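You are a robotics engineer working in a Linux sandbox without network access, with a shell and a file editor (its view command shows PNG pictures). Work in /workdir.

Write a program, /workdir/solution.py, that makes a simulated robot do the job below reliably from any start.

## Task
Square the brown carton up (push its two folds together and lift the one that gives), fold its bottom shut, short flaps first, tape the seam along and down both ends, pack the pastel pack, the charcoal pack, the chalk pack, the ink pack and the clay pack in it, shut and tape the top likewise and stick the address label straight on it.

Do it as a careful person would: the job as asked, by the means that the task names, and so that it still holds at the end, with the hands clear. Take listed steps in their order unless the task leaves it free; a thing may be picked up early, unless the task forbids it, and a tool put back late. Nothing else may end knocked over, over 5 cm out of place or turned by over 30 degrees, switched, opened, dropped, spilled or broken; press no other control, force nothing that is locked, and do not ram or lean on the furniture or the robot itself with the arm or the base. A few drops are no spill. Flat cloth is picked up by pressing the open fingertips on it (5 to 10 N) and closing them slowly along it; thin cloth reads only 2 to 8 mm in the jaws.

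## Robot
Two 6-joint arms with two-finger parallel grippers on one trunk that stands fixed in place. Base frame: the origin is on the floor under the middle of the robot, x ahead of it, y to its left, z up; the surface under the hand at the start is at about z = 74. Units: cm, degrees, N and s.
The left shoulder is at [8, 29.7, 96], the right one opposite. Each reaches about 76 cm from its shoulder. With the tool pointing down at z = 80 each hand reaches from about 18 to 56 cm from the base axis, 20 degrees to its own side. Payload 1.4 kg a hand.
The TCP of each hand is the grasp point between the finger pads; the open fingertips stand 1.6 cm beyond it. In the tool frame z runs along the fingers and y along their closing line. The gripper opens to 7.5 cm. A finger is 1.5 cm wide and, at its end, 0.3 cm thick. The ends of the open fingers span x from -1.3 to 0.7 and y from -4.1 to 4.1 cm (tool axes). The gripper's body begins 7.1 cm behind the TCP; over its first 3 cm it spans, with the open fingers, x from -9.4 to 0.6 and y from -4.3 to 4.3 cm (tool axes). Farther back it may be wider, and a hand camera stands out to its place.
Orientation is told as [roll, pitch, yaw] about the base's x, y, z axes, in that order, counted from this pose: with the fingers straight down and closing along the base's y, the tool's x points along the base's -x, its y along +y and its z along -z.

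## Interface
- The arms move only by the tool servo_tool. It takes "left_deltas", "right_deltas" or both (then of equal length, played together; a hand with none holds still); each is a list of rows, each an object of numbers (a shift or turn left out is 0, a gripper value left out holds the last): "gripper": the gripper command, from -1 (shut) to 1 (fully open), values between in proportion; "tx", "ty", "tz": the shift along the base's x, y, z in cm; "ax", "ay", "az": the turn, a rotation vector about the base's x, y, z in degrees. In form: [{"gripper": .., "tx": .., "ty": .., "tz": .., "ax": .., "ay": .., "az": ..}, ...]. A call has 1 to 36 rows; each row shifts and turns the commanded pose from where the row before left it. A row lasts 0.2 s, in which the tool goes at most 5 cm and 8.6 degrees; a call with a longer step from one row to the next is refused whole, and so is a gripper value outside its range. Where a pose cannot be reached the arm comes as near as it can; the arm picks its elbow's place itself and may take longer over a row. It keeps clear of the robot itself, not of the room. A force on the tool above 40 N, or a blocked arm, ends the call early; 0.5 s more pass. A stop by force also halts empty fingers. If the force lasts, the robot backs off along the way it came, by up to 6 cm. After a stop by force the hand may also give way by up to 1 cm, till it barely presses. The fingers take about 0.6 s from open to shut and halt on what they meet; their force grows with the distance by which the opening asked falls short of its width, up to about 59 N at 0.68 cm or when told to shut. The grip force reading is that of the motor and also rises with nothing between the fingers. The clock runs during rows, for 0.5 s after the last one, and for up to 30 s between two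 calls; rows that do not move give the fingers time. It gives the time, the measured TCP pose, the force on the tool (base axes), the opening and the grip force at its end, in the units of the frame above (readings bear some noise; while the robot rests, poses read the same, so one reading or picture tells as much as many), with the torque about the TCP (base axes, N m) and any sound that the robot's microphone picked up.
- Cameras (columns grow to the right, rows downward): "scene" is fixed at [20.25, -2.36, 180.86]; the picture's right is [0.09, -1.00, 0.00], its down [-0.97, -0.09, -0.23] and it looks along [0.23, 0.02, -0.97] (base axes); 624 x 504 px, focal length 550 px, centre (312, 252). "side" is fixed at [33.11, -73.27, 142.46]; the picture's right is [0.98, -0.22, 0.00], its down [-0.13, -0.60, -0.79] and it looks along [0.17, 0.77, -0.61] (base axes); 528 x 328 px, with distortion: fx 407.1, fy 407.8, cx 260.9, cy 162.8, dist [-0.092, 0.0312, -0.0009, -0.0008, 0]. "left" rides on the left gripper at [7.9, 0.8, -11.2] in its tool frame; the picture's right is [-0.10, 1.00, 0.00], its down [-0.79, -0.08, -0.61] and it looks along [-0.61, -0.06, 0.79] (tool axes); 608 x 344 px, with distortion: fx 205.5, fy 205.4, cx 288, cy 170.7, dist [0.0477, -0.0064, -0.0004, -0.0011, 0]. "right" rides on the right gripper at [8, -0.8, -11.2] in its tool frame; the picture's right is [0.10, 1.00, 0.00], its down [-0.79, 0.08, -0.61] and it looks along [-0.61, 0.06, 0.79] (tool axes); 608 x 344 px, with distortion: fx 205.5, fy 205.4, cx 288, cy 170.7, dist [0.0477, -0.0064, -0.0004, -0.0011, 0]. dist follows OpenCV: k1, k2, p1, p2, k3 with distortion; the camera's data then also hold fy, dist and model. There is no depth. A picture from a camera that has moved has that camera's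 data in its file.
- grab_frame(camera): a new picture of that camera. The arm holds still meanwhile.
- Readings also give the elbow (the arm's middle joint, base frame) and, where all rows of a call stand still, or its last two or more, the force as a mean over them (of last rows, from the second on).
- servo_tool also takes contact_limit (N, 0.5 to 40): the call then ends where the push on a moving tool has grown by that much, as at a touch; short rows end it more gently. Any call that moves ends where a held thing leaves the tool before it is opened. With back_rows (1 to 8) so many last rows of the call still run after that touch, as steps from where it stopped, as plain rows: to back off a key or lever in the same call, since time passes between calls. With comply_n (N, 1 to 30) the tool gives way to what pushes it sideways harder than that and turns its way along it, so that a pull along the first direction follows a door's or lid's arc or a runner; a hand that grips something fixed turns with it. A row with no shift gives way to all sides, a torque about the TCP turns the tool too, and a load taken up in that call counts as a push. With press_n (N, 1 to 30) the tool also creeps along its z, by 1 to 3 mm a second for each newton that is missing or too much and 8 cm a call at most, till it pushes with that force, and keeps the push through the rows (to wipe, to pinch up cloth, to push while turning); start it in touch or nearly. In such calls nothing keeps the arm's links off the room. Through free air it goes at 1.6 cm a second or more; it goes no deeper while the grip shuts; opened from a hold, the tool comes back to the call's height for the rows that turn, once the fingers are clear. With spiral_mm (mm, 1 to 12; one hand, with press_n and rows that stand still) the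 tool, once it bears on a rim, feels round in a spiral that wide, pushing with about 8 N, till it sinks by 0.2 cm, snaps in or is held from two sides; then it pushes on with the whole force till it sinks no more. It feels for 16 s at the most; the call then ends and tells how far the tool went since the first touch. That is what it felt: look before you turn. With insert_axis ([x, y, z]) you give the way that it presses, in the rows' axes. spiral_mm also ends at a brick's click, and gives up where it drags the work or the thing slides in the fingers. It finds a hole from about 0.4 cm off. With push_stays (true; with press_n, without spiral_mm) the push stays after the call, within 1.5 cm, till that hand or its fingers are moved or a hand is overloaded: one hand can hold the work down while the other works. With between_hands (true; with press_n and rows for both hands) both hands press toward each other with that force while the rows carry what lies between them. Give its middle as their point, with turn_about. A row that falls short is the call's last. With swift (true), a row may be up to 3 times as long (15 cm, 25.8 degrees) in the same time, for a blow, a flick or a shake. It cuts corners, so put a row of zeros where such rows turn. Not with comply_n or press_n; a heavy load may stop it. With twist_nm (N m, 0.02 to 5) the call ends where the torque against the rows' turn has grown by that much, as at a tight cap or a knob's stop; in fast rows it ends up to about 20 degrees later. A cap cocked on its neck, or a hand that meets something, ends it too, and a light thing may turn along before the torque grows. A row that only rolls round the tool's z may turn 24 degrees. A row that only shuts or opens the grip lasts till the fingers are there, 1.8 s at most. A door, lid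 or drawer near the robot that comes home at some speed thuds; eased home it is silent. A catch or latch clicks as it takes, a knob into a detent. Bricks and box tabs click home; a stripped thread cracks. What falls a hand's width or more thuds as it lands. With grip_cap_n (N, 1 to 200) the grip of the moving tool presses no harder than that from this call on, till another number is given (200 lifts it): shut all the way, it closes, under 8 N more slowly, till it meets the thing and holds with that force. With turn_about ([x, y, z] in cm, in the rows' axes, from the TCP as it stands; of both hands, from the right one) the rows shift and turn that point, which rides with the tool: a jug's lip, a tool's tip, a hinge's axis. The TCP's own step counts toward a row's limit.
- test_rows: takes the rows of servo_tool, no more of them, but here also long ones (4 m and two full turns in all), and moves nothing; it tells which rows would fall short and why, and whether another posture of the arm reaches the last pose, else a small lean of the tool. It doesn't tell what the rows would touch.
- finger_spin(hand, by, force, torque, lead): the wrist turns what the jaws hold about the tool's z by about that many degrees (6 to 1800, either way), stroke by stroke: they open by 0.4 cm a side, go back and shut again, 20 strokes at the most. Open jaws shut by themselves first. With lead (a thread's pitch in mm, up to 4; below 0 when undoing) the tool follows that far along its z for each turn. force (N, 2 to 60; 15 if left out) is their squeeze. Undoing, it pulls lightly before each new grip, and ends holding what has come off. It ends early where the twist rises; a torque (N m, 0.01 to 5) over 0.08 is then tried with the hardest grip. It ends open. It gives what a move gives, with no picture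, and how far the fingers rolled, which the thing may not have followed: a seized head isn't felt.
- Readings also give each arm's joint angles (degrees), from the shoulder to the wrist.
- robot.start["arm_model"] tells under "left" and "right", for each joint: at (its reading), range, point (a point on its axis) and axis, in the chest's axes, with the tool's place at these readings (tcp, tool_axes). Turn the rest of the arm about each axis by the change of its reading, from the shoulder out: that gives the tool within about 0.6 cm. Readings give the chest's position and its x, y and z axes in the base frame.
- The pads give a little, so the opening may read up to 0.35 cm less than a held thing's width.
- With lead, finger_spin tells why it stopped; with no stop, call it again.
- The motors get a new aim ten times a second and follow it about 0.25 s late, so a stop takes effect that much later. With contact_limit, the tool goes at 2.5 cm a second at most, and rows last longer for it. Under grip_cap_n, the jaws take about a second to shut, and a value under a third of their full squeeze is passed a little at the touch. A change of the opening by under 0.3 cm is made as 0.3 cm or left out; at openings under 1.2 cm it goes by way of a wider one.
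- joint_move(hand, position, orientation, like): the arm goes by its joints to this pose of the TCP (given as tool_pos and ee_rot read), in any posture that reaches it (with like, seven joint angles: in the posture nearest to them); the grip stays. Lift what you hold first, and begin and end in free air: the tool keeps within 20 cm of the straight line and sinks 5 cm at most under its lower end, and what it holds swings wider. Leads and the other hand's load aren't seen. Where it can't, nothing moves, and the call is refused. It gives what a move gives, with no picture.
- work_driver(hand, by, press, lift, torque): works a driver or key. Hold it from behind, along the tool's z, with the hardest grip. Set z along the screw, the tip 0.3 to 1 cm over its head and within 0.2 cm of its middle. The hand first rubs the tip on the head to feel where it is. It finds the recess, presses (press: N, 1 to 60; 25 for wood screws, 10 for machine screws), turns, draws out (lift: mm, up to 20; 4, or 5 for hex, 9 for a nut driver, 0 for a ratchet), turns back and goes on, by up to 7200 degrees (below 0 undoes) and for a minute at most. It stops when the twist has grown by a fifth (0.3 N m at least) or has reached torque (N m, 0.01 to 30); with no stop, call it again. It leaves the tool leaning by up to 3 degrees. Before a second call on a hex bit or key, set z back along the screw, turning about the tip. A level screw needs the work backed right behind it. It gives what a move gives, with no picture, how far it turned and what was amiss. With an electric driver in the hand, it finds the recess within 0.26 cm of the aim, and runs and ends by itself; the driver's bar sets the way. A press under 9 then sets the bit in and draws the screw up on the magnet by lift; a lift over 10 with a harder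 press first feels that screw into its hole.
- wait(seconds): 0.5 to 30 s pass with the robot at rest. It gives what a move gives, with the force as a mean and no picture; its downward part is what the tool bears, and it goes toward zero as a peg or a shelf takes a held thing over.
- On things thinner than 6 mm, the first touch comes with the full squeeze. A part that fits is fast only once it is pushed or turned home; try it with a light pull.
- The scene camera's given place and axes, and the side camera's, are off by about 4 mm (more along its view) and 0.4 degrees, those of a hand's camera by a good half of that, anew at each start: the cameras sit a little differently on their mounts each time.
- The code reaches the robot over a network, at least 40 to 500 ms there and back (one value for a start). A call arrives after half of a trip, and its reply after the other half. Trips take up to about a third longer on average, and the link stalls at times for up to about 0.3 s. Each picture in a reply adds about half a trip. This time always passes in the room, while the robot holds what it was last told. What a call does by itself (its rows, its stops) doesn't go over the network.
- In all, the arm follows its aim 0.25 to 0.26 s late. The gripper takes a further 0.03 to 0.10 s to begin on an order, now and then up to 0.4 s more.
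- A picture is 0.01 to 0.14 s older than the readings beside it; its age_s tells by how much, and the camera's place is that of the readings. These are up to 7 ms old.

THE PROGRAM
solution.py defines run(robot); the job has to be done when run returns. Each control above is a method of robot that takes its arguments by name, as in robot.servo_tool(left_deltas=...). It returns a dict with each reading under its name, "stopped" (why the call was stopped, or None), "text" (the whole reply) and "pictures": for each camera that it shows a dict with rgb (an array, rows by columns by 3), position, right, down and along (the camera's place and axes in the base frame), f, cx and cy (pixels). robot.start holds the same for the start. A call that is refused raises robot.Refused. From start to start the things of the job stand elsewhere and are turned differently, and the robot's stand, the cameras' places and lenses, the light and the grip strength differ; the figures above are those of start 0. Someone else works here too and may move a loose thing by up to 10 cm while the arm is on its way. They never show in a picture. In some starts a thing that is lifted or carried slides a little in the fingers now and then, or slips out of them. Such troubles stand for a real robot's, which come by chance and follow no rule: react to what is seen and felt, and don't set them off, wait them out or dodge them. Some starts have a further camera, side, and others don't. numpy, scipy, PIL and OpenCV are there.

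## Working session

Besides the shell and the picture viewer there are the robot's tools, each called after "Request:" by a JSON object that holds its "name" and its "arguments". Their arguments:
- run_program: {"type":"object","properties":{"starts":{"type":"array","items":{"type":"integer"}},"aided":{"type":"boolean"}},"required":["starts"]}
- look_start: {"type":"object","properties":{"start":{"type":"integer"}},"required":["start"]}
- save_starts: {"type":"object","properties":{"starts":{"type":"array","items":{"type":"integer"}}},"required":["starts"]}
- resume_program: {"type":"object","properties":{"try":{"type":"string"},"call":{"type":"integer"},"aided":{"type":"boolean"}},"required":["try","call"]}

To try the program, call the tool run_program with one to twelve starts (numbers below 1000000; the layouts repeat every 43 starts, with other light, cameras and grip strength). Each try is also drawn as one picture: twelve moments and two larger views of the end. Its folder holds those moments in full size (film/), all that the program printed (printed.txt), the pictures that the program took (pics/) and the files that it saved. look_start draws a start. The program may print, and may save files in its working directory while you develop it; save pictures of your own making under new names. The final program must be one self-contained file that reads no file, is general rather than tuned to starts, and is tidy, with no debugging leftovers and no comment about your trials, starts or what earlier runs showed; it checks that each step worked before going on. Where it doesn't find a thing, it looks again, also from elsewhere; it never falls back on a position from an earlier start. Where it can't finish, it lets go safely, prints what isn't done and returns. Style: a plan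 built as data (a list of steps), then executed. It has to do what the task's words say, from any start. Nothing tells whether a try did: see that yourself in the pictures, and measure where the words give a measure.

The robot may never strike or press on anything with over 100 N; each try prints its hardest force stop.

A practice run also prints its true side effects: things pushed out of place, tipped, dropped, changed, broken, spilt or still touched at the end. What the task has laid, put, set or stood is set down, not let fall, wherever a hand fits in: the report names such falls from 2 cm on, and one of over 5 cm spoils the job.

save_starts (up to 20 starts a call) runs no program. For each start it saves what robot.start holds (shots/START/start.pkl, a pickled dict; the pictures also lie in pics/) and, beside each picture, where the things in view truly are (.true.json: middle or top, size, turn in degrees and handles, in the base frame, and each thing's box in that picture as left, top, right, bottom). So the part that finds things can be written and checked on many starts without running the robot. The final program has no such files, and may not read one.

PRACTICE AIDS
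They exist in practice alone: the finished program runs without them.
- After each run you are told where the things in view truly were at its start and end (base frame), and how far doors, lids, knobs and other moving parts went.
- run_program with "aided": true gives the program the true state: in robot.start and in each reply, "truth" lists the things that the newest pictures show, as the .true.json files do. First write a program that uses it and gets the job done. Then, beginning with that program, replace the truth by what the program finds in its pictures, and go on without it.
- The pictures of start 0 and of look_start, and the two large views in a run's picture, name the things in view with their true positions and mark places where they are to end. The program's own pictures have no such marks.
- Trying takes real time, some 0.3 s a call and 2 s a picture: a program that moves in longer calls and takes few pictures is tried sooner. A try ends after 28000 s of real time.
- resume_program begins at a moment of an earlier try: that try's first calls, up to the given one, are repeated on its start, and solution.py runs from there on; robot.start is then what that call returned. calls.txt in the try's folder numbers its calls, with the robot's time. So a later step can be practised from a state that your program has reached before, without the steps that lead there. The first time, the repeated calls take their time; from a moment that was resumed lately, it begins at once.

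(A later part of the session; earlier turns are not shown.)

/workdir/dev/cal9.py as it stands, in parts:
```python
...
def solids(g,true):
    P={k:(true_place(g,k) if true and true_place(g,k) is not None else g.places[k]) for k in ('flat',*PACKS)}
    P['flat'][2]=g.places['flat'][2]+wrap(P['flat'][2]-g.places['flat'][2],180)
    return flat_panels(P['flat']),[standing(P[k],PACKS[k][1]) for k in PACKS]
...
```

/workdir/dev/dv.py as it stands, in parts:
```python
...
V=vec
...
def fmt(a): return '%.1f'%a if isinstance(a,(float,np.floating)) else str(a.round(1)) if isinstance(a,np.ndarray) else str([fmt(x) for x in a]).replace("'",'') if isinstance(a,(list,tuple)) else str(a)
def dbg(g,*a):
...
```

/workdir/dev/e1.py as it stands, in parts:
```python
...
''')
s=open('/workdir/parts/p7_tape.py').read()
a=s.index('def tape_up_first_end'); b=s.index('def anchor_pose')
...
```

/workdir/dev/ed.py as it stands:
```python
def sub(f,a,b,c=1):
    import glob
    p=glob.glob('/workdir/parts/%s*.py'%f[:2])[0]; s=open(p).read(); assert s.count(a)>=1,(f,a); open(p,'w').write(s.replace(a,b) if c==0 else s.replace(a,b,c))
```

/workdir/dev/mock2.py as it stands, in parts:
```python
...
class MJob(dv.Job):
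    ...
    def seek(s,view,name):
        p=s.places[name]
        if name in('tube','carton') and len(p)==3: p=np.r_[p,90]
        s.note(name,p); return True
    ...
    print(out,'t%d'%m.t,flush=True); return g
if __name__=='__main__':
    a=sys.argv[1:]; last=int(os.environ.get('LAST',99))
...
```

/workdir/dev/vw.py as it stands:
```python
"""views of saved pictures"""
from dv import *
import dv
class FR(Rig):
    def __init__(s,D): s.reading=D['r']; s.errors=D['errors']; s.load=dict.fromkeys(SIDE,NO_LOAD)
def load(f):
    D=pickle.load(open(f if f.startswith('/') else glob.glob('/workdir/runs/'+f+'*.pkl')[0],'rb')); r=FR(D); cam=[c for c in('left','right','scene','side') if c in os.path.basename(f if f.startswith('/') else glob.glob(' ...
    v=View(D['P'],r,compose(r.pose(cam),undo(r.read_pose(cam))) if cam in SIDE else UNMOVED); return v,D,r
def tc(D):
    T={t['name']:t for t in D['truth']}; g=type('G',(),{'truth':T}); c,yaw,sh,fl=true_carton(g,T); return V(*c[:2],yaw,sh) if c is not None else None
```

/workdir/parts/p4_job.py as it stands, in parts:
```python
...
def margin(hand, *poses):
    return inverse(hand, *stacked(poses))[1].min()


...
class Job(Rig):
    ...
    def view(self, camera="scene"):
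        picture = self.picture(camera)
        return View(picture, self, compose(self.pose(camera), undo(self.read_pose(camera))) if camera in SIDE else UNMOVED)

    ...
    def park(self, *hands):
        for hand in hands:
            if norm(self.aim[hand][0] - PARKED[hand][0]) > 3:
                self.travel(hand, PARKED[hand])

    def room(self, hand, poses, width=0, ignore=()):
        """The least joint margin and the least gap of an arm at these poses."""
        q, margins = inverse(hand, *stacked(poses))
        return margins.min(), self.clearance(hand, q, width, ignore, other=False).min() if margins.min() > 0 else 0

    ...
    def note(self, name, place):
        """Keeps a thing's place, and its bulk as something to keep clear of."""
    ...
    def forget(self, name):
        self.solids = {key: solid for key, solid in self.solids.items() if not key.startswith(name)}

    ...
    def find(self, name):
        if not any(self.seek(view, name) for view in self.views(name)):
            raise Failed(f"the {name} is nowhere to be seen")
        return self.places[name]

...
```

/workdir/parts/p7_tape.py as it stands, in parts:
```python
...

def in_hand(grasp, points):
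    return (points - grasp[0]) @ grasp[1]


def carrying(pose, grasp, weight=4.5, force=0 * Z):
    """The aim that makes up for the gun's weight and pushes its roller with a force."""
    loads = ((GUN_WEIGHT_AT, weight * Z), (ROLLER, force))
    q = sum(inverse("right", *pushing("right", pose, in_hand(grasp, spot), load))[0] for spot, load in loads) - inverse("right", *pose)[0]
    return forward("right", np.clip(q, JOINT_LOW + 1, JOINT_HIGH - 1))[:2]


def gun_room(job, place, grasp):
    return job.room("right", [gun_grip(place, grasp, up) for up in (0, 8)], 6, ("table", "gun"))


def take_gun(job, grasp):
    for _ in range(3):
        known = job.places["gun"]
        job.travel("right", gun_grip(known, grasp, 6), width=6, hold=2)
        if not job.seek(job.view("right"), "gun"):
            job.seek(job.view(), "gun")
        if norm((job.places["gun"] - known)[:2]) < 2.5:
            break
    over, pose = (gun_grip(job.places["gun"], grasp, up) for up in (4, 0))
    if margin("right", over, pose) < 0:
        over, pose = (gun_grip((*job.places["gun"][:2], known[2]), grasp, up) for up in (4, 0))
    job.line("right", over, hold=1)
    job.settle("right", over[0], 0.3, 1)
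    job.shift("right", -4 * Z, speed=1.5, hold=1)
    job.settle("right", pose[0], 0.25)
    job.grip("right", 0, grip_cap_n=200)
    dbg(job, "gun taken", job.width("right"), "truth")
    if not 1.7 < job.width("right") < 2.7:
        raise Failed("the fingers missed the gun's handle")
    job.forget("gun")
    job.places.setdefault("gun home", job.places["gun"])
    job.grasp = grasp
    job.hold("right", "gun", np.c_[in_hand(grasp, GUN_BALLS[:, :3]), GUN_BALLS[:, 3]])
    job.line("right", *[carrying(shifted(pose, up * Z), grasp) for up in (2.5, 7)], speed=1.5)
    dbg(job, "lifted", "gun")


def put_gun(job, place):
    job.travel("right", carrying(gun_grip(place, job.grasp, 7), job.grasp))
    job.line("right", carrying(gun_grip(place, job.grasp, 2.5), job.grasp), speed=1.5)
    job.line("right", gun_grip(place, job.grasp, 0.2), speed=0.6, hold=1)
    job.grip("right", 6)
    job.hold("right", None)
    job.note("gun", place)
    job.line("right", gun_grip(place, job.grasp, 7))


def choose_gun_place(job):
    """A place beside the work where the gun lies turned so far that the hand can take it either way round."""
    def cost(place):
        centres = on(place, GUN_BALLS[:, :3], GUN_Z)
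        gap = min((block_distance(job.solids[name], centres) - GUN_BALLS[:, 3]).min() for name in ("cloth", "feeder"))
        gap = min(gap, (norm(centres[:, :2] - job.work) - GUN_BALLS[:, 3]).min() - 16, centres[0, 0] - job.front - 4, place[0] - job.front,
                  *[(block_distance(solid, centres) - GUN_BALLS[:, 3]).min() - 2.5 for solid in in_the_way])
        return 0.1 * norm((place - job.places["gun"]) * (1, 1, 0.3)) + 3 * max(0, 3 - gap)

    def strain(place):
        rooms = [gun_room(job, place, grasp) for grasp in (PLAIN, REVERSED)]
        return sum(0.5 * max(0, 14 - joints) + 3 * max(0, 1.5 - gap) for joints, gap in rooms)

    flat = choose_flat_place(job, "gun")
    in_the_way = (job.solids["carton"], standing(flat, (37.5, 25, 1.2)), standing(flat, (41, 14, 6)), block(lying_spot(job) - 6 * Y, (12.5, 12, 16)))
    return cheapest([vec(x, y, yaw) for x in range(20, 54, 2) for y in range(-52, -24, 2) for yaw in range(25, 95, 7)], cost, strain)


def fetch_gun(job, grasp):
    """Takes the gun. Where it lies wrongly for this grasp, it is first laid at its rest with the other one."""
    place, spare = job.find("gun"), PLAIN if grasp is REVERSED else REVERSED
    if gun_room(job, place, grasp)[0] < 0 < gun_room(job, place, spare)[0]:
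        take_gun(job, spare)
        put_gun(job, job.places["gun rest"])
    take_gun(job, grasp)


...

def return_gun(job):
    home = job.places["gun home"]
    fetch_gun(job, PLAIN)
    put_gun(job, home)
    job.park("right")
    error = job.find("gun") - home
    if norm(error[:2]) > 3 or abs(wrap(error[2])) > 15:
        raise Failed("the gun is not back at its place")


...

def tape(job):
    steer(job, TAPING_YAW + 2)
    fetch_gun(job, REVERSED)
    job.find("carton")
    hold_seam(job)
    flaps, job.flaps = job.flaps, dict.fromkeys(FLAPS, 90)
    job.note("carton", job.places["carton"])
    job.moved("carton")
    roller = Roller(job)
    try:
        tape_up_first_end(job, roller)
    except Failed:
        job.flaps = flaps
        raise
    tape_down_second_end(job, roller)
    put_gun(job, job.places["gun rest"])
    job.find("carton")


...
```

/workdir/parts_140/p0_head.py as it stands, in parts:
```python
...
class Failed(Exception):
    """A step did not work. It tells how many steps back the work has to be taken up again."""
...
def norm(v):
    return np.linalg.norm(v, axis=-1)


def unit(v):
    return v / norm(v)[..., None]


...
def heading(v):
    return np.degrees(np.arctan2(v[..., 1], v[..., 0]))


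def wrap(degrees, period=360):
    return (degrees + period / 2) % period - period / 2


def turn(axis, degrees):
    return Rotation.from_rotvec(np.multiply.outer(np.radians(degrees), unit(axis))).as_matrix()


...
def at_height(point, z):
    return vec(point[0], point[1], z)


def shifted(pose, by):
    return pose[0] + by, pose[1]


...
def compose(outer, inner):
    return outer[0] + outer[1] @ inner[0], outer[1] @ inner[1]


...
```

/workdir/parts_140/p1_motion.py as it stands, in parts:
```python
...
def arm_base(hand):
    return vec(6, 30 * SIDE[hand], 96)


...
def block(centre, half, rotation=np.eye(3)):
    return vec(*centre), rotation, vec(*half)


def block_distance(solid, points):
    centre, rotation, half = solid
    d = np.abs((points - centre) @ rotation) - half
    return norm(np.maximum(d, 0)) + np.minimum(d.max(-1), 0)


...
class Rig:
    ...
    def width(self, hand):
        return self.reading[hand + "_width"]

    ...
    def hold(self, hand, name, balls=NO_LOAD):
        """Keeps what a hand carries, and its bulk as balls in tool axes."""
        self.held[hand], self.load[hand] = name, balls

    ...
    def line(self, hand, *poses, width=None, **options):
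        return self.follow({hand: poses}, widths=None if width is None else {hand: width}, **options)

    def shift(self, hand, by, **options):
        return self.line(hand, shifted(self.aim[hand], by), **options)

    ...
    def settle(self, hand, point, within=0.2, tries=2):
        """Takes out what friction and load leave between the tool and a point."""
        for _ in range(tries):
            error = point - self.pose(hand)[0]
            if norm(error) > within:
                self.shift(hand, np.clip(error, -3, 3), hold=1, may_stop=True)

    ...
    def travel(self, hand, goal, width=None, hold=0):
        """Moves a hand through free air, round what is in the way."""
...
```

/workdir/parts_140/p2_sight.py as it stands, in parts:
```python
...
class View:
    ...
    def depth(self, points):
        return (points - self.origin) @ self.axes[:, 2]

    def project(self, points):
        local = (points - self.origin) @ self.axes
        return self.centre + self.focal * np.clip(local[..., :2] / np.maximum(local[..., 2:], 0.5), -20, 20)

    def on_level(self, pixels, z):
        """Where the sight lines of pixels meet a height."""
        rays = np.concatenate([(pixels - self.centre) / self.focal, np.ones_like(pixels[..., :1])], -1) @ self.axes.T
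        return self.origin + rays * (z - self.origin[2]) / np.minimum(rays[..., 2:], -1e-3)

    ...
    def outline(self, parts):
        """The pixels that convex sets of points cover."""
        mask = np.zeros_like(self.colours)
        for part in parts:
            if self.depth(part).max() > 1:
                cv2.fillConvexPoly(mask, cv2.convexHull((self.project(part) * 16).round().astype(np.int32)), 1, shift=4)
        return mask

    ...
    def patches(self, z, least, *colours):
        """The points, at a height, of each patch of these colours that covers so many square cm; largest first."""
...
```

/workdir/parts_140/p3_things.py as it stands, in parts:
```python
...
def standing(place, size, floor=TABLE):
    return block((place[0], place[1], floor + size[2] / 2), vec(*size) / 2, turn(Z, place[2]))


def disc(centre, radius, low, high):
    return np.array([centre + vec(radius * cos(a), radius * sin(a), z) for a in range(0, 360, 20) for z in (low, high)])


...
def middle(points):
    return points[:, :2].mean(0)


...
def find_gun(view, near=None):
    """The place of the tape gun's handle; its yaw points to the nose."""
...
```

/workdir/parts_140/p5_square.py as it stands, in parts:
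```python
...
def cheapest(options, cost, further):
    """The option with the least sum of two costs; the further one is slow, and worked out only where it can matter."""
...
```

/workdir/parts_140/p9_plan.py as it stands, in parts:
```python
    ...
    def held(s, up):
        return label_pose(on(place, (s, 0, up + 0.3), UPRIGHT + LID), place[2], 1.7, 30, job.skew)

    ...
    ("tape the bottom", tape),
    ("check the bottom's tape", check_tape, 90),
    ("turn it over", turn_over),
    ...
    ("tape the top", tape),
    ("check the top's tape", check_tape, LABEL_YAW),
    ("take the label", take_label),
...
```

View /workdir/v/m.png

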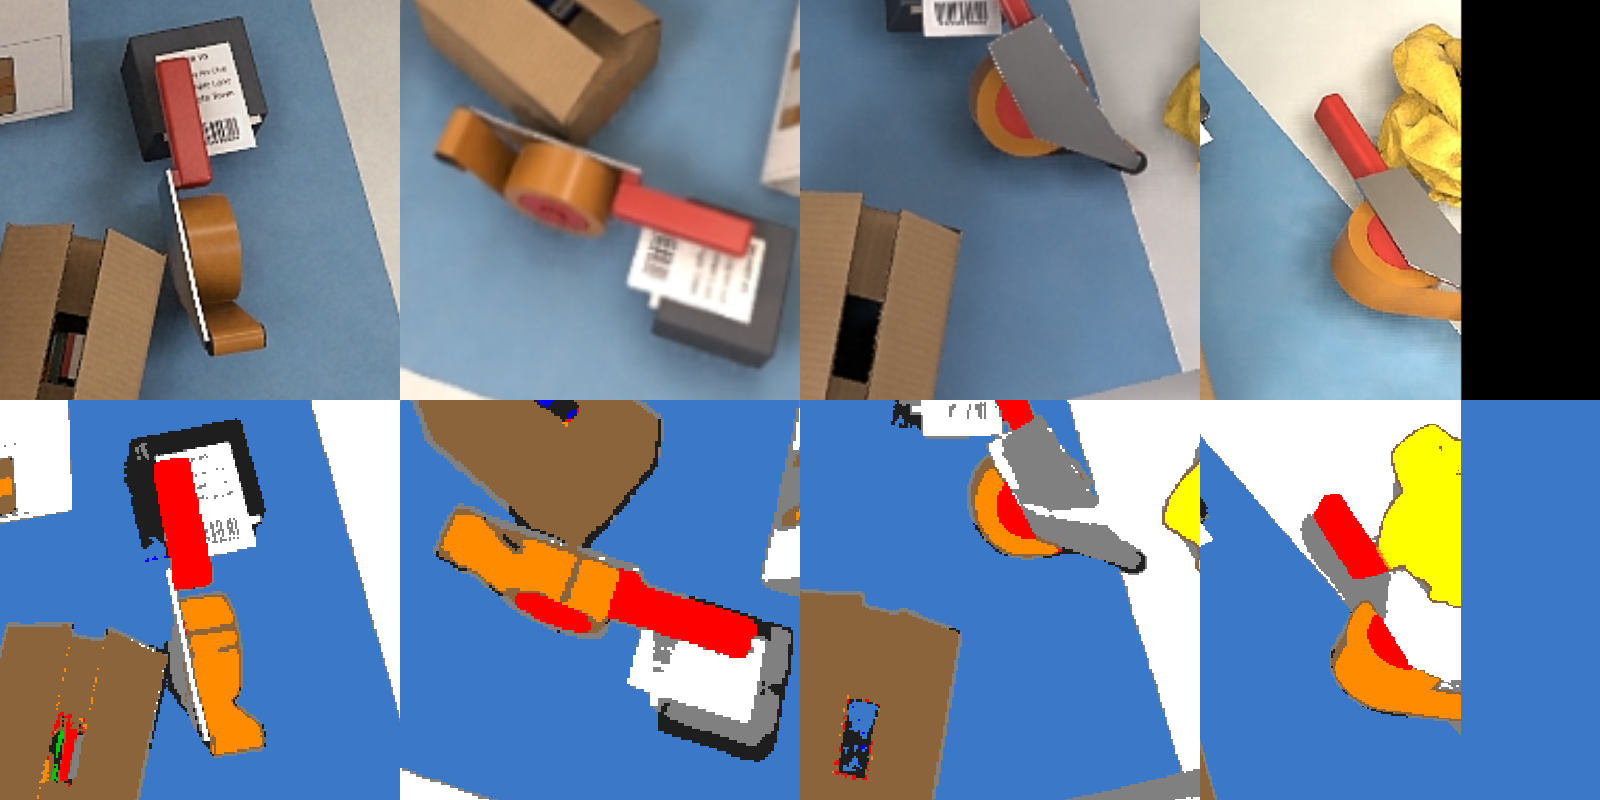

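```bash
cd /workdir/dev; cat > e.py <<'EOF'
from ed import sub
# sight
sub('p2','''class View:
''','''def descend(cost, starts, steps):
    """The values of least cost that are found downhill from the four best starts."""
    def refine(values, scale):
        simplex = values + scale * np.vstack([np.zeros(len(steps)), np.diag(steps)])
        return minimize(cost, values, method="Nelder-Mead", options=dict(initial_simplex=simplex, xatol=0.1 * scale, fatol=1e9)).x

    best = min((refine(values, 1) for values in sorted((vec(*start) for start in starts), key=cost)[:4]), key=cost)
    return refine(refine(best, 0.5), 0.25)


class View:
''')
sub('p2','''        def refine(values, scale):
            simplex = values + scale * np.vstack([np.zeros(len(steps)), np.diag(steps)])
            return minimize(cost, values, method="Nelder-Mead", options=dict(initial_simplex=simplex, xatol=0.1 * scale, fatol=1e9)).x

        best = min((refine(values, 1) for values in sorted((vec(*start) for start in starts), key=cost)[:4]), key=cost)
        return refine(refine(best, 0.5), 0.25)
''','''        return descend(cost, starts, steps)
''')
sub('p2','''    def outline(self, parts):
        """The pixels that convex sets of points cover."""
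        mask = np.zeros_like(self.colours)
        for part in parts:
            if self.depth(part).max() > 1:
                cv2.fillConvexPoly(mask, cv2.convexHull((self.project(part) * 16).round().astype(np.int32)), 1, shift=4)
''','''    def outline(self, parts, paints=repeat(1)):
        """The pixels that convex sets of points cover, each painted over those before it."""
        mask = np.zeros_like(self.colours)
        for part, paint in zip(parts, paints):
            if self.depth(part).max() > 1:
                cv2.fillConvexPoly(mask, cv2.convexHull((self.project(part) * 16).round().astype(np.int32)), paint, shift=4)
''')
sub('p2','''    def weights(self, other=0.0, **weights):
        return np.array([weights.get(name, 0 if name == "hidden" else other) for name in COLOURS], np.float32)[self.colours]
''','''    def weights(self, other=0.0, **weights):
        return colour_weights(other, **weights)[self.colours]
''')
sub('p2','''def corners(solid):''','''def colour_weights(other, **weights):
    return np.array([weights.get(name, 0 if name == "hidden" else other) for name in COLOURS], np.float32)


def corners(solid):''')
sub('p0','''from functools import partial
''','''from functools import partial
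from itertools import product, repeat
''')
# things
sub('p3','''def label_shape(''','''def gun_pose(place):
    """The place of a gun that does not lie flat goes on with its rise, its pitch and its roll."""
    x, y, yaw, rise, pitch, roll = (*place, 0, 0, 0)[:6]
    return vec(x, y, GUN_Z + rise), Rotation.from_euler("ZYX", (yaw, pitch, roll), degrees=True).as_matrix()


def prism(outline, low, high):
    return np.array([(x, y, z) for x, y in outline for z in (low, high)])


STEEL, HUB, TAPE, GRIP = 1, 2, 3, 4
GUN_PARTS = [(prism([(5.5, -1.8), (5.5, 3.8), (16, 3.8), (23.7, -3.3), (23, -4.4)], -2.9, -2.6), STEEL), (disc(ROLL, 3.6, -2.5, -2.4), HUB),
             (prism([(18, 4), (18, 3), (24.7, -3.5), (23.5, -4.7)], -2.4, 2.4), TAPE), (disc(ROLL, 5.3, -2.4, 2.4), TAPE),
             (corners(HANDLE), GRIP), (disc(ROLL, 3.6, 2.4, 2.7), HUB)]


def gun_shape(place):
    point, rotation = gun_pose(place)
    return [point + part @ rotation.T for part, _ in GUN_PARTS]


def over_table(parts):
    return min(part[:, 2].min() for part in parts) - TABLE


def label_shape(''')
sub('p3','''[near] + [start''','''[near[:3]] + [start''')
sub('p3','''def find_label(''','''def find_fallen_gun(view, near=None):
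    """The place of a tape gun that may lie anywhere, and any way up."""
    def painted(place):
        point, rotation = gun_pose(place)
        order = 1 if (view.origin - point) @ rotation[:, 2] > 0 else -1
        return view.outline(gun_shape(place)[::order], [paint for _, paint in GUN_PARTS][::order])

    def cost(place):
        paints, height = painted(place), over_table(gun_shape(place))
        left, top, wide, high = cv2.boundingRect(paints)
        box = np.s_[top:top + high, left:left + wide]
        return max(15 * height, -100 * height) - weights[paints[box], view.colours[box]].sum()

    def resting(spot, yaw, pitch, roll):
        rise = -over_table(gun_shape((0, 0, 0, 0, pitch, roll)))
        return (*view.on_level(view.project(at_height(spot, GUN_Z)), GUN_Z + rise)[:2], yaw, rise, pitch, roll)

    red = colour_weights(-1, red=1, orange=-0.3)
    weights = np.array([0 * red, colour_weights(-0.7, grey=0.3, white=0.2, dark=0.2), red, colour_weights(-1, orange=1, brown=0.1, yellow=0, red=-0.3), 1.5 * red])
    spots = [middle(patch) for patch in view.patches(GUN_Z, 8, "red")][:4]
    if not spots:
        return None
    fits = [descend(cost, sorted((resting(*start, roll) for start in product(spots, range(0, 360, 15), (-20, 0, 20))), key=cost)[:2], (1, 1, 6, 2, 10, 20))
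            for roll in (-90, 0, 90, 180)]
    place = descend(cost, sorted(fits, key=cost)[:1] + ([] if near is None else [(*near, 0, 0, 0)[:6]]), (1, 1, 6, 2, 10, 20))
    paints, seen = painted(place), np.array(COLOURS)[view.colours]
    grip, roll = (seen[(paints == paint) & (seen != "hidden")] for paint in (GRIP, TAPE))
    dbg(view, place, np.mean(grip == "red"), len(grip), np.isin(roll, ("orange", "brown", "yellow")).mean(), len(roll), [cost(f) for f in fits])
    if min(len(grip), len(roll)) < 150 or np.mean(grip == "red") < 0.7 or np.isin(roll, ("orange", "brown", "yellow")).mean() < 0.65:
        return None
    lies_flat = gun_pose(place)[1][2, 2] > cos(14) and place[3] < 1.5
    return find_gun(view, place) if lies_flat else place


def find_label(''')
sub('p4','''            self.solids["gun handle"] = standing((*on(place, (1, 0, 0))[:2], place[2]), (14, 2.4, 4.5))
            for yaw in (0, 60, 120):
                self.solids[f"gun roll {yaw}"] = standing((*on(place, ROLL)[:2], yaw), (9.8, 5.6, 5.6))
            self.solids["gun nose"] = standing((*on(place, (21, -2, 0))[:2], place[2]), (7.5, 5.5, 5.8))
''','''            bulk = {"handle": block(X, (7, 1.2, 1.6)), "nose": block((21, -2, 0), (3.75, 2.75, 2.9)),
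                    **{f"roll {yaw}": block(ROLL, (4.9, 2.8, 2.7), turn(Z, yaw)) for yaw in (0, 60, 120)}}
            self.solids.update({f"gun {part}": (*compose(gun_pose(place), solid), solid[2]) for part, solid in bulk.items()})
''')
sub('p4','''            place = {"flat": find_flat, "gun": find_gun}[name](view, self.places.get(name))''','''            place = {"flat": find_flat, "gun": find_fallen_gun if self.failures else find_gun}[name](view, self.places.get(name))''')
EOF
python3 e.py; cat > g4.py <<'EOF'
from vw import *
ims=[]
def show(f,near=None):
    v,D,r=load(f); t=time.time(); got=[]
    dv.dbg=lambda g,*a: got.append(a)
    p=find_fallen_gun(v,near); print(f,fmt(p),'%.1fs'%(time.time()-t),fmt(got[0][1:]) if got else '',[ (t['handles'],t['yaw'],t['tilt']) for t in D['truth'] or [] if 'gun' in t['name']])
    if not got: return
    pl=got[0][0]; C=gun_pose(pl)[0]+gun_pose(pl)[1]@V(9,1,0); c=v.project(C); s=18*v.focal[0]/v.depth(C)
    M=np.array([[160/s,0,160-c[0]*160/s],[0,160/s,160-c[1]*160/s]]); im=cv2.warpAffine(v.rgb[:,:,::-1],M,(320,320))
    for part in gun_shape(pl): cv2.polylines(im,[cv2.convexHull((v.project(part)@M[:,:2].T+M[:,2]).astype(np.int32))],True,(0,255,0) if p is not None else (255,0,255),1)
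    cv2.putText(im,f[4:],(2,12),0,0.45,(0,255,255)); ims.append(im); return p
def out(cols=5):
    while len(ims)%cols: ims.append(0*ims[0])
    cv2.imwrite('/workdir/v/m.png',np.vstack([np.hstack(ims[i:i+cols]) for i in range(0,len(ims),cols)]))
if __name__=='__main__':
    for f in sys.argv[1:]: show(f)
    out()
EOF
OMP_NUM_THREADS=1 python3 g4.py 139_start73/p14{0,1,2,3,4} 138_start71/p05{2,3,4,5,6} 137_start7/p0{49,50,51,52,53}
```

```text
139_start73/p140 [ 62.  -17.6 177.2   5.4   1.7 -90. ] 0.9s [1.0, 1133, 1.0, 1781, [-3073.8, -2987.0, -2389.2, -2763.5]] []
139_start73/p141 [ 62.1 -18.8 174.8   8.   12.7 268.7] 0.8s [1.0, 764, 0.9, 1299, [-2160.5, -888.7, -1712.7, -2213.9]] []
139_start73/p142 [ 61.7 -17.7 178.4   5.3   0.9 -92.6] 0.9s [1.0, 560, 0.9, 2025, [-2341.3, -1996.8, -755.4, -792.1]] [([[62.7, -17.9, 82.9]], 178.0, 90)]
139_start73/p143 [ 62.  -17.6 178.1   5.4   1.7 -92.4] 0.9s [1.0, 791, 1.0, 2480, [-3349.7, -2493.6, -2631.9, -142.7]] [([[62.7, -17.9, 82.9]], 178.0, 90)]
139_start73/p144 [ 62.  -17.9 177.7   6.1   4.1 -93.6] 1.0s [1.0, 172, 1.0, 1227, [-1347.5, -1282.6, -285.7, -267.5]] [([[62.7, -17.9, 82.9]], 178.0, 90)]
138_start71/p052 [ 75.1 -25.4 201.2   7.8  21.9 204.1] 1.3s [1.0, 774, 0.7, 749, [-1750.2, 1348.5, 1005.8, -2097.6]] []
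138_start71/p053 [ 74.6 -25.5 202.7   7.1  18.3 204.7] 1.2s [0.9, 523, 0.8, 605, [-316.6, -91.3, -66.4, -947.0]] []
138_start71/p054 None 0.8s [nan, 0, 0.9, 1243, [113.8, 407.3, 166.8, 142.0]] []
138_start71/p055 None 0.9s [0.9, 475, 0.0, 200, [-396.5, 281.2, -308.9, -424.8]] []
138_start71/p056 None 0.7s [nan, 0, 0.8, 894, [110.6, 280.8, 503.1, 424.7]] []
137_start7/p049 [ 51.  -39.7 170.3  -0.6  -3.1 180.7] 1.0s [0.9, 1264, 0.9, 2252, [-3755.2, 172.2, -882.2, -3963.2]] [([[51.4, -40.4, 76.1]], 169.0, 176)]
137_start7/p050 None 0.8s [0.7, 240, nan, 0, [-85.9, -168.9, 12.2, -355.6]] [([[51.4, -40.6, 76.1]], 169.0, 175)]
137_start7/p051 [ 51.1 -40.4 168.2  -0.8  -4.  181.5] 0.8s [0.9, 395, 0.9, 1538, [427.0, 358.6, 648.9, -2213.2]] [([[51.4, -40.6, 76.1]], 168.0, 176)]
137_start7/p052 [ 51.2 -40.4 168.   -1.2  -4.9 182.2] 0.7s [1.0, 1236, 1.0, 608, [-1315.4, -1492.7, -1277.5, -2439.7]] []
137_start7/p053 [ 51.  -40.9 167.2  -0.8  -2.2 174. ] 0.9s [0.8, 316, 0.9, 2028, [-216.4, -81.6, -21.0, -2210.9]] [([[51.4, -41.1, 76.1]], 168.0, 175)]
numpy/_core/fromnumeric.py:3860: RuntimeWarning: Mean of empty slice.
  return _methods._mean(a, axis=axis, dtype=dtype,
numpy/_core/_methods.py:144: RuntimeWarning: invalid value encountered in scalar divide
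  ret = ret.dtype.type(ret / rcount)
/workdir/parts/p3_things.py:198: RuntimeWarning: Mean of empty slice.
  dbg(view, place, np.mean(grip == "red"), len(grip), np.isin(roll, ("orange", "brown", "yellow")).mean(), len(roll), [cost(f) for f in fits])
```

View /workdir/v/m.png

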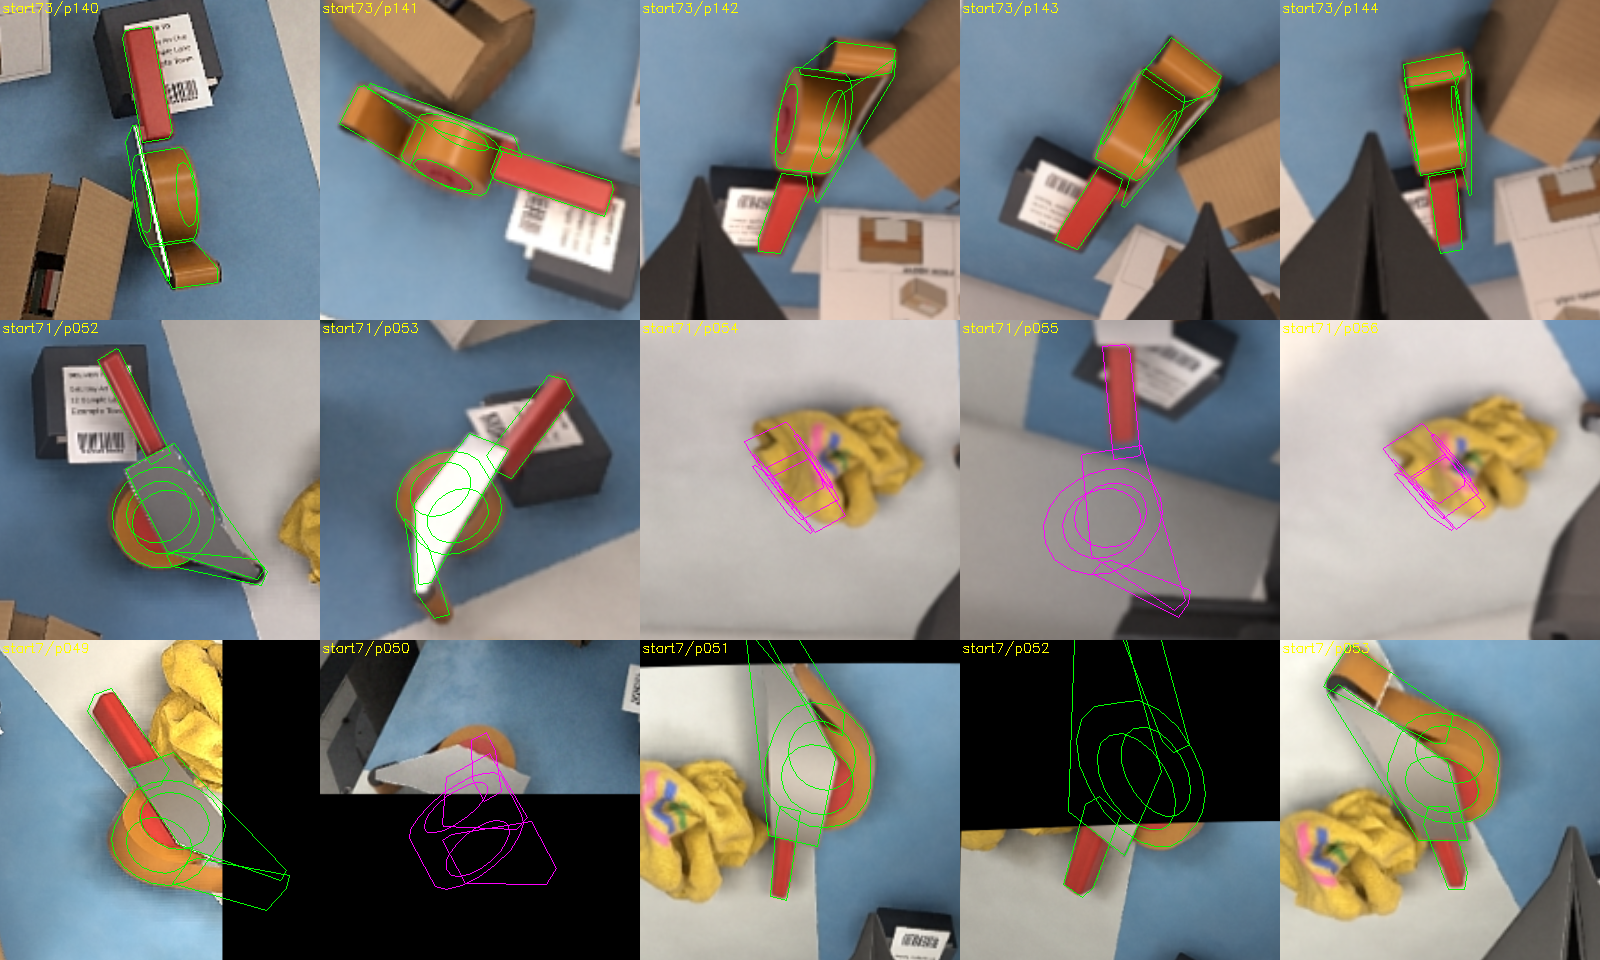

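```bash
cd /workdir/dev; cat > e.py <<'EOF'
from ed import sub
import re
sub('p3','''    dbg(view, place, np.mean(grip == "red"), len(grip), np.isin(roll, ("orange", "brown", "yellow")).mean(), len(roll), [cost(f) for f in fits])
''','''    dbg(view, place, np.sum(grip == "red"), len(grip), np.isin(roll, ("orange", "brown", "yellow")).sum(), len(roll))
''')
sub('p3','.mean() < 0.65','.mean() < 0.55')
p='/workdir/parts/p7_tape.py'; s=open(p).read()
a=s.index('PLAIN = '); b=s.index('def in_hand')
s=s[:a]+'''def handle_grasp(side, along, deep, pitch, spin):
    """A grasp from a side of the handle, given as an angle round it from its top."""
    return compose((0 * Z, turn(X, side)), (vec(along, 0, -deep), turn(Y, pitch) @ turn(Z, spin) @ DOWN))


def grasp_side(grasp):
    _, y, z = grasp[1][:, 2]
    return round(heading(vec(-z, y)) / 90) % 4 * 90


PLAIN, REVERSED = handle_grasp(0, 1.5, 0.8, 0, 0), handle_grasp(0, 5, 0.8, -25, 180)
# For a grasp from each side, the pitch and roll with which the gun is let go: it comes to lie flat, or from upside down to stand on edge.
LAID = {0: (0, 0), 90: (0, -18), 180: (-15, -100), 270: (0, 18)}
LEG_CONTRAST, SEAM_CONTRAST = 0.17, 0.07
GUN_BALLS = np.array([(*ROLL, 5.5), (23.3, -3, 1.3, 1.8), (23.3, -3, -1.3, 1.8), (19.5, 0, 0, 2.7)] + [(x, 0, 0, 1.5) for x in (-5, -2, 1, 4)])


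def gun_grip(place, grasp, up=0):
    return shifted(compose(gun_pose(place), grasp), up * Z)


def drawn_off(pose, by):
    """The pose moved upwards as far as that is square to its closing line."""
    closing = pose[1][:, 1]
    return shifted(pose, by * unit(Z - closing[2] * closing))


'''+s[b:]
a=s.index('def gun_room'); b=s.index('def choose_gun_place')
s=s[:a]+'''def gun_room(job, place, grasp):
    return job.room("right", [drawn_off(gun_grip(place, grasp), by) for by in (0, 8)], 6, ("table", "gun"))


def suits(job, place, grasp):
    joints, gap = gun_room(job, place, grasp)
    return len(place) == 3 and grasp_side(grasp) == 0 and joints > 0 and gap > -1


def choose_grasp(job):
    """The grasp for the gun as it lies."""
    def cost(way):
        side, along, deep, pitch, _ = way
        return abs(wrap(side)) / 40 + abs(wrap(side, 90)) / 10 + abs(along - 3) / 3 - 1.5 * deep + abs(pitch) / 30

    def strain(way):
        pose = gun_grip(place, handle_grasp(*way))
        joints, gap = job.room("right", [drawn_off(pose, by) for by in (0, 3, 7)], 6, ("gun handle",))
        return 0.3 * max(0, 12 - joints) + 20 * (joints < 1) + 4 * max(0, 0.4 - gap) + 3 * abs(pose[1][2, 1])

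    place = job.find("gun")
    for grasp in (PLAIN, REVERSED):
        if suits(job, place, grasp):
            return grasp
    sides = [side + skew for side in LAID for skew in (-20, 0, 20) if gun_grip(place, handle_grasp(side + skew, 0, 0, 0, 0))[1][2, 2] < -0.3]
    return handle_grasp(*cheapest(product(sides, (-2, 1.5, 3.7), (0.8, 0, -0.5), range(-60, 61, 15), (0, 180)), cost, strain))


def take_gun(job, grasp):
    for _ in range(3):
        known = job.places["gun"]
        job.travel("right", drawn_off(gun_grip(known, grasp), 6), width=6, hold=2)
        if not job.seek(job.view("right"), "gun"):
            job.seek(job.view(), "gun")
        if norm(job.places["gun"][:2] - known[:2]) < 2.5:
            break
    pose = gun_grip(job.places["gun"], grasp)
    if margin("right", drawn_off(pose, 4), pose) < 0:
        pose = pose[0], gun_grip(known, grasp)[1]
    over = drawn_off(pose, 4)
    job.line("right", over, hold=1)
    job.settle("right", over[0], 0.3, 1)
    job.shift("right", pose[0] - over[0], speed=1.5, hold=1)
    job.settle("right", pose[0], 0.25)
    job.grip("right", 0, grip_cap_n=200)
    dbg(job, "gun taken", job.width("right"), grasp[0], grasp[1][:, 2], grasp[1][:, 0], job.pose("right")[0] - pose[0], "truth")
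    if not 1.7 < job.width("right") < 3.5:
        raise Failed("the fingers missed the gun's handle")
    job.forget("gun")
    job.places.setdefault("gun home", job.places["gun"][:3])
    job.grasp = grasp
    job.hold("right", "gun", np.c_[in_hand(grasp, GUN_BALLS[:, :3]), GUN_BALLS[:, 3]])
    job.line("right", *[carrying(shifted(pose, up * Z), grasp) for up in (2.5, 7)], speed=1.5)
    dbg(job, "lifted", "gun")


def put_gun(job, place):
    job.travel("right", carrying(gun_grip(place, job.grasp, 7), job.grasp))
    job.line("right", carrying(gun_grip(place, job.grasp, 2.5), job.grasp), speed=1.5)
    job.line("right", gun_grip(place, job.grasp, 0.2), speed=0.6, hold=1)
    dbg(job, "gun down", vec(*place), job.pose("right")[0] - gun_grip(place, job.grasp)[0])
    job.grip("right", 6)
    job.hold("right", None)
    job.note("gun", place)
    job.line("right", drawn_off(gun_grip(place, job.grasp), 7))


'''+s[b:]
a=s.index('def fetch_gun'); b=s.index('def return_gun')
s=s[:a]+'''def choose_lay_place(job):
    """Where the gun in the hand can be let go: at its rest, or else on the way there."""
    def cost(place):
        centres = on(place, np.vstack([GUN_BALLS[:, :3], GUN_BALLS[:, :3] * (1, -1, 1)]), GUN_Z)
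        gap = min((block_distance(solid, centres) - np.tile(GUN_BALLS[:, 3], 2)).min() for name, solid in job.solids.items() if name != "table")
        gap = min(gap, centres[:, 0].min() - job.front - 2)
        return (0.03 * norm(np.r_[place[:2] - rest[:2], 0.3 * wrap(place[2] - rest[2])]) + 2 * max(0, 3 - gap)
                + max(0, abs(norm(place[:2] - arm_base("right")[:2]) - 35) - 9))

    def strain(place):
        pose = gun_grip(place, job.grasp)
        joints, gap = job.room("right", [pose, drawn_off(pose, 7), carrying(shifted(pose, 7 * Z), job.grasp)], 6, ("table",))
        return 0.5 * max(0, 14 - joints) + 30 * (joints < 1) + 3 * max(0, 1.5 - gap)

    rest, attitude = job.places["gun rest"], LAID[grasp_side(job.grasp)]
    if suits(job, rest, job.grasp):
        return rest
    rise = -over_table(gun_shape((0, 0, 0, 0, *attitude)))
    return cheapest([vec(*spot, rise, *attitude) for spot in product(range(24, 57, 4), range(-50, -17, 4), range(0, 360, 15))], cost, strain)


def rest_gun(job):
    """Lays the gun at its rest. One that has fallen is taken as it lies and laid down better, as often as that takes."""
    for _ in range(4):
        if not job.held["right"]:
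            take_gun(job, choose_grasp(job))
        put_gun(job, choose_lay_place(job))
        if job.places["gun"] is job.places["gun rest"]:
            return
        job.park("right")
    raise Failed("the gun does not come to lie flat")


def fetch_gun(job, grasp):
    if not suits(job, job.find("gun"), grasp):
        rest_gun(job)
    take_gun(job, grasp)


def turn_gun(job):
    """Lays the gun so that the hand can take it the way that taping needs."""
    job.places["gun rest"] = choose_gun_place(job)
    rest_gun(job)


'''+s[b:]
open(p,'w').write(s)
sub('p7','(place - job.places["gun"]) * (1, 1, 0.3)','(place - job.places["gun"][:3]) * (1, 1, 0.3)')
sub('p7','''    error = job.find("gun") - home
    if norm(error[:2]) > 3 or abs(wrap(error[2])) > 15:''','''    place = job.find("gun")
    if len(place) > 3 or norm(place[:2] - home[:2]) > 3 or abs(wrap(place[2] - home[2])) > 15:''')
sub('p7','''def tape(job):
''','''def tape(job):
    if "gun handle" not in job.solids:
        rest_gun(job)
''')
sub('p7','''    put_gun(job, job.places["gun rest"])
    job.find("carton")
''','')
sub('p7','''back=1)''','''back=2)''')
sub('p9','''    ("check the bottom's''','''    ("lay the gun down", rest_gun),
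    ("check the bottom's''')
sub('p9','''    ("check the top's''','''    ("lay the gun down again", rest_gun),
    ("check the top's''')
EOF
python3 e.py; grep -n "job.room\|\.clearance(" ../parts/*.py | cut -c1-170; sed -n '/^def steer/,/^def /p' ../parts/p6*; cat mock2.py
```

```text
../parts/p1_motion.py:253:        return self.clearance(hand, inverse(hand, *stacked([self.aim[hand], self.pose(hand)]))[0]).min() > 2
../parts/p4_job.py:56:            if not self.held[hand] and self.clearance(hand, q) > 2:
../parts/p4_job.py:68:        return margins.min(), self.clearance(hand, q, width, ignore, other=False).min() if margins.min() > 0 else 0
../parts/p5_square.py:30:        rooms = [job.room(hand, [pose, shifted(pose, 4 * Z)], 0, ("table", "carton", *ignore))
../parts/p6_flaps.py:159:    if any(min(job.room(hand, poses, 0, ("carton", *PACKS))) < 0 for hand, poses in ways):
../parts/p6_flaps.py:228:        rooms = [self.job.room(hand, [self.pose(hand, place, off) for place in places for off in (0, 2.5)], 0, ("carton", *PACKS)) for hand in SI
../parts/p7_tape.py:44:    return job.room("right", [drawn_off(gun_grip(place, grasp), by) for by in (0, 8)], 6, ("table", "gun"))
../parts/p7_tape.py:60:        joints, gap = job.room("right", [drawn_off(pose, by) for by in (0, 3, 7)], 6, ("gun handle",))
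../parts/p7_tape.py:139:        joints, gap = job.room("right", [pose, drawn_off(pose, 7), carrying(shifted(pose, 7 * Z), job.grasp)], 6, ("table",))
../parts/p8_packs.py:28:    joints, gap = job.room("left", poses, width, (name, "table"))
../parts/p8_packs.py:74:            free = (margins.min(0) > 1.5) & (job.clearance("left", q, 0, (name, "table", *PACKS) if gap < 1 else (name, "table"), other=False).min
../parts/p9_plan.py:22:        joints, gap = job.room("right", [feeder_pose(job.places["label"], depth, skew) for depth in (-2, 1.7)], 4.5, ("feeder",))
def steer(job, yaw, slack=1):
    """Slides and turns the carton to the work place, unless it is near enough. The fingers lead it by as much as it trails."""
    goal = vec(*job.work, yaw)
    for passes in range(7):
        place = job.find("carton")[:3]
        if astray(place, goal) < slack + 0.15 * passes:
            return
        if passes == 6:
            raise Failed("the carton would not follow the fingers")
        clamp, to = choose_clamp(job, place, goal)
        aim, ahead = clamp.take(), to
        for _ in range(4):
            clamp.carry(np.linspace(aim, ahead, int(astray(aim, ahead) / 3) + 2)[1:], speed=1.2, hold=2)
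            job.note("carton", ahead)
            job.seek(job.view(), "carton")
            before, place, aim = place, job.places["carton"][:3], ahead
            ahead = to + np.clip(aim + 0.8 * (to - place) - to, (-2.5, -2.5, -16), (2.5, 2.5, 16))
            dbg(job, "steer", clamp.lean, clamp.sideways, clamp.swing, to, aim, place)
            if not 0.5 < astray(place, to) < astray(before, to) + 0.3 or clamp.lean > 45 or not clamp.reaches(ahead):
                break
        clamp.leave((aim + place) / 2)


def turn_over(job):
"""kinematic dry run of the whole plan on the saved layouts: least joint margin, gap to solids and to the other arm per step"""
import dv, inspect
from mock import *
L=pickle.load(open('/workdir/dev/layouts.pkl','rb'))
dv.pushing=lambda h,pose,spot,f: pose
dv.contrast=lambda *a: (float('turn_over' not in [f.function for f in inspect.stack()[1:6]]),)*2
dv.find_held_gun=lambda *a: -0.7; dv.find_brown=lambda v,s,p,k: p+0.1; dv.find_pack=lambda *a: None; dv.inside=lambda *a: True; dv.find_label=lambda v,z,near: None if z==LABEL_Z else near[:3].copy()
class FV:
    focal=0
    def share(s,*a): return 1,100
    def blank(s,*a): pass
class MJob(dv.Job):
    def view(s,camera='scene'): return FV()
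    def seek(s,view,name):
        p=s.places[name]
        if name in('tube','carton') and len(p)==3: p=np.r_[p,90]
        s.note(name,p); return True
    def seek_near(s,name): return 0
    def picture(s,c): return 0
    def call(s,c,**k):
        r=dv.Job.call(s,c,**k); s.sounds+='rip'; return r
    def spot(s,h,spot):
        p=dv.Job.spot(s,h,spot); f=inspect.stack()[1].function
        if f=='feel': return p+0.3*Z*np.sign(s.crease+6-p[2])*0
        if f=='set_creases': p=p+(1.5*Z if p[2]<TABLE+10 else -1.2*Z)
        if f=='tip' and p[2]>83: p=p-2*Y
        if f=='go' and (p-V(*s.work,0))@axes(s.places['carton'])[0]>10.5 and p[2]>s.crease: p=p-3*Z
        if f=='go' and (p-V(*s.work,0))@axes(s.places['carton'])[0]<-12 and p[2]>s.crease+1: p=p+2*axes(s.places['carton'])[0]
        return p
    def grip(s,h,width,**k):
        f=inspect.stack()[1]; s.robot.held[h]=0
        if width==0: s.robot.held[h]={'stand_up':.3,'hold_flap':.3,'take_gun':2.2,'take_label':0}.get(f.function) if f.function!='seize' else PACKS[f.frame.f_locals['name']][1][1]
        dv.Job.grip(s,h,width,**k)
    def play(s,paths,widths=None,hold=0,**k):
        fn=[f.function for f in inspect.stack()[1:7] if f.function not in('line','follow','shift','settle','grip','go','carry_ends','press','squeeze')]; fn=fn[0] if fn[0]!='travel' else fn[1]+'>'
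        n=max(len(p) for p in paths.values()); Q={}
        for h in SIDE:
            P=paths.get(h,[s.aim[h]]); P=P+P[-1:]*(n-len(P)); Q[h]=inverse(h,np.array([p[0] for p in P]),np.array([p[1] for p in P]))
        W={h:(widths or {}).get(h,s.width(h)) for h in SIDE}
        B={h:arm_balls(h,Q[h][0],hand_balls(W[h])) for h in SIDE}
        s.rec('arm',fn,(norm(B['left'][0][:,:,None]-B['right'][0][:,None])-B['left'][1][:,None]-B['right'][1]).min())
        for h in paths:
            s.rec('m'+h[0],fn,Q[h][1].min())
            for name,so in s.solids.items():
                if name in('table','carton') or name.startswith('gun') and fn in('take_gun','put_gun') or name in PACKS and fn in('seize','drag') or name=='feeder' and fn=='take_label': continue
                c,r=arm_balls(h,Q[h][0],np.vstack([hand_balls(W[h]),s.load[h]])); s.rec(name,fn,(block_distance(so,c)-r).min())
        try: return dv.Job.play(s,paths,widths,hold,**k)
        except dv.Failed:
            for h in paths: s.robot.P[h]=s.aim[h]=paths[h][-1]
            s.reading=s.robot.reply()
    def rec(s,k,fn,v):
        if v<{'arm':1.0 if fn in('nothing',) else 3.5,'ml':1,'mr':1}.get(k,0): key=fn+':'+k.rstrip(' 0126'); s.bad[key]=min(s.bad.get(key,9),round(float(v),1))
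def dry(n,first=3,last=99,verbose=False):
    m=Mock(n); g=MJob(m); g.bad={}; g.front,so,P=L[n]; g.solids.update(so); g.forget('things')
    for k,p in P.items(): g.note(k,p.copy())
    g.work=dv.choose_work_place(g); g.park(*SIDE); out='%d f%.0f W%s'%(n,g.front,g.work.astype(int))
    for i,(words,step,*args) in list(enumerate(dv.PLAN))[first:last+1]:
        g.bad={}; t=m.t
        try: step(g,*args)
        except dv.Failed as e: g.bad['FAIL']=str(e)[:50]; g.load=dict.fromkeys(SIDE,NO_LOAD); g.held=dict.fromkeys(SIDE)
        if step is dv.pack: g.forget(args[0])
        if verbose: print(i,words,round(m.t-t),g.bad)
        if g.bad: out+=' |%d '%i+' '.join('%s %s'%kv for kv in g.bad.items())
    print(out,'t%d'%m.t,flush=True); return g
if __name__=='__main__':
    a=sys.argv[1:]; last=int(os.environ.get('LAST',99))
    for n in map(int,a): dry(n,last=last,verbose=len(a)==1)
```

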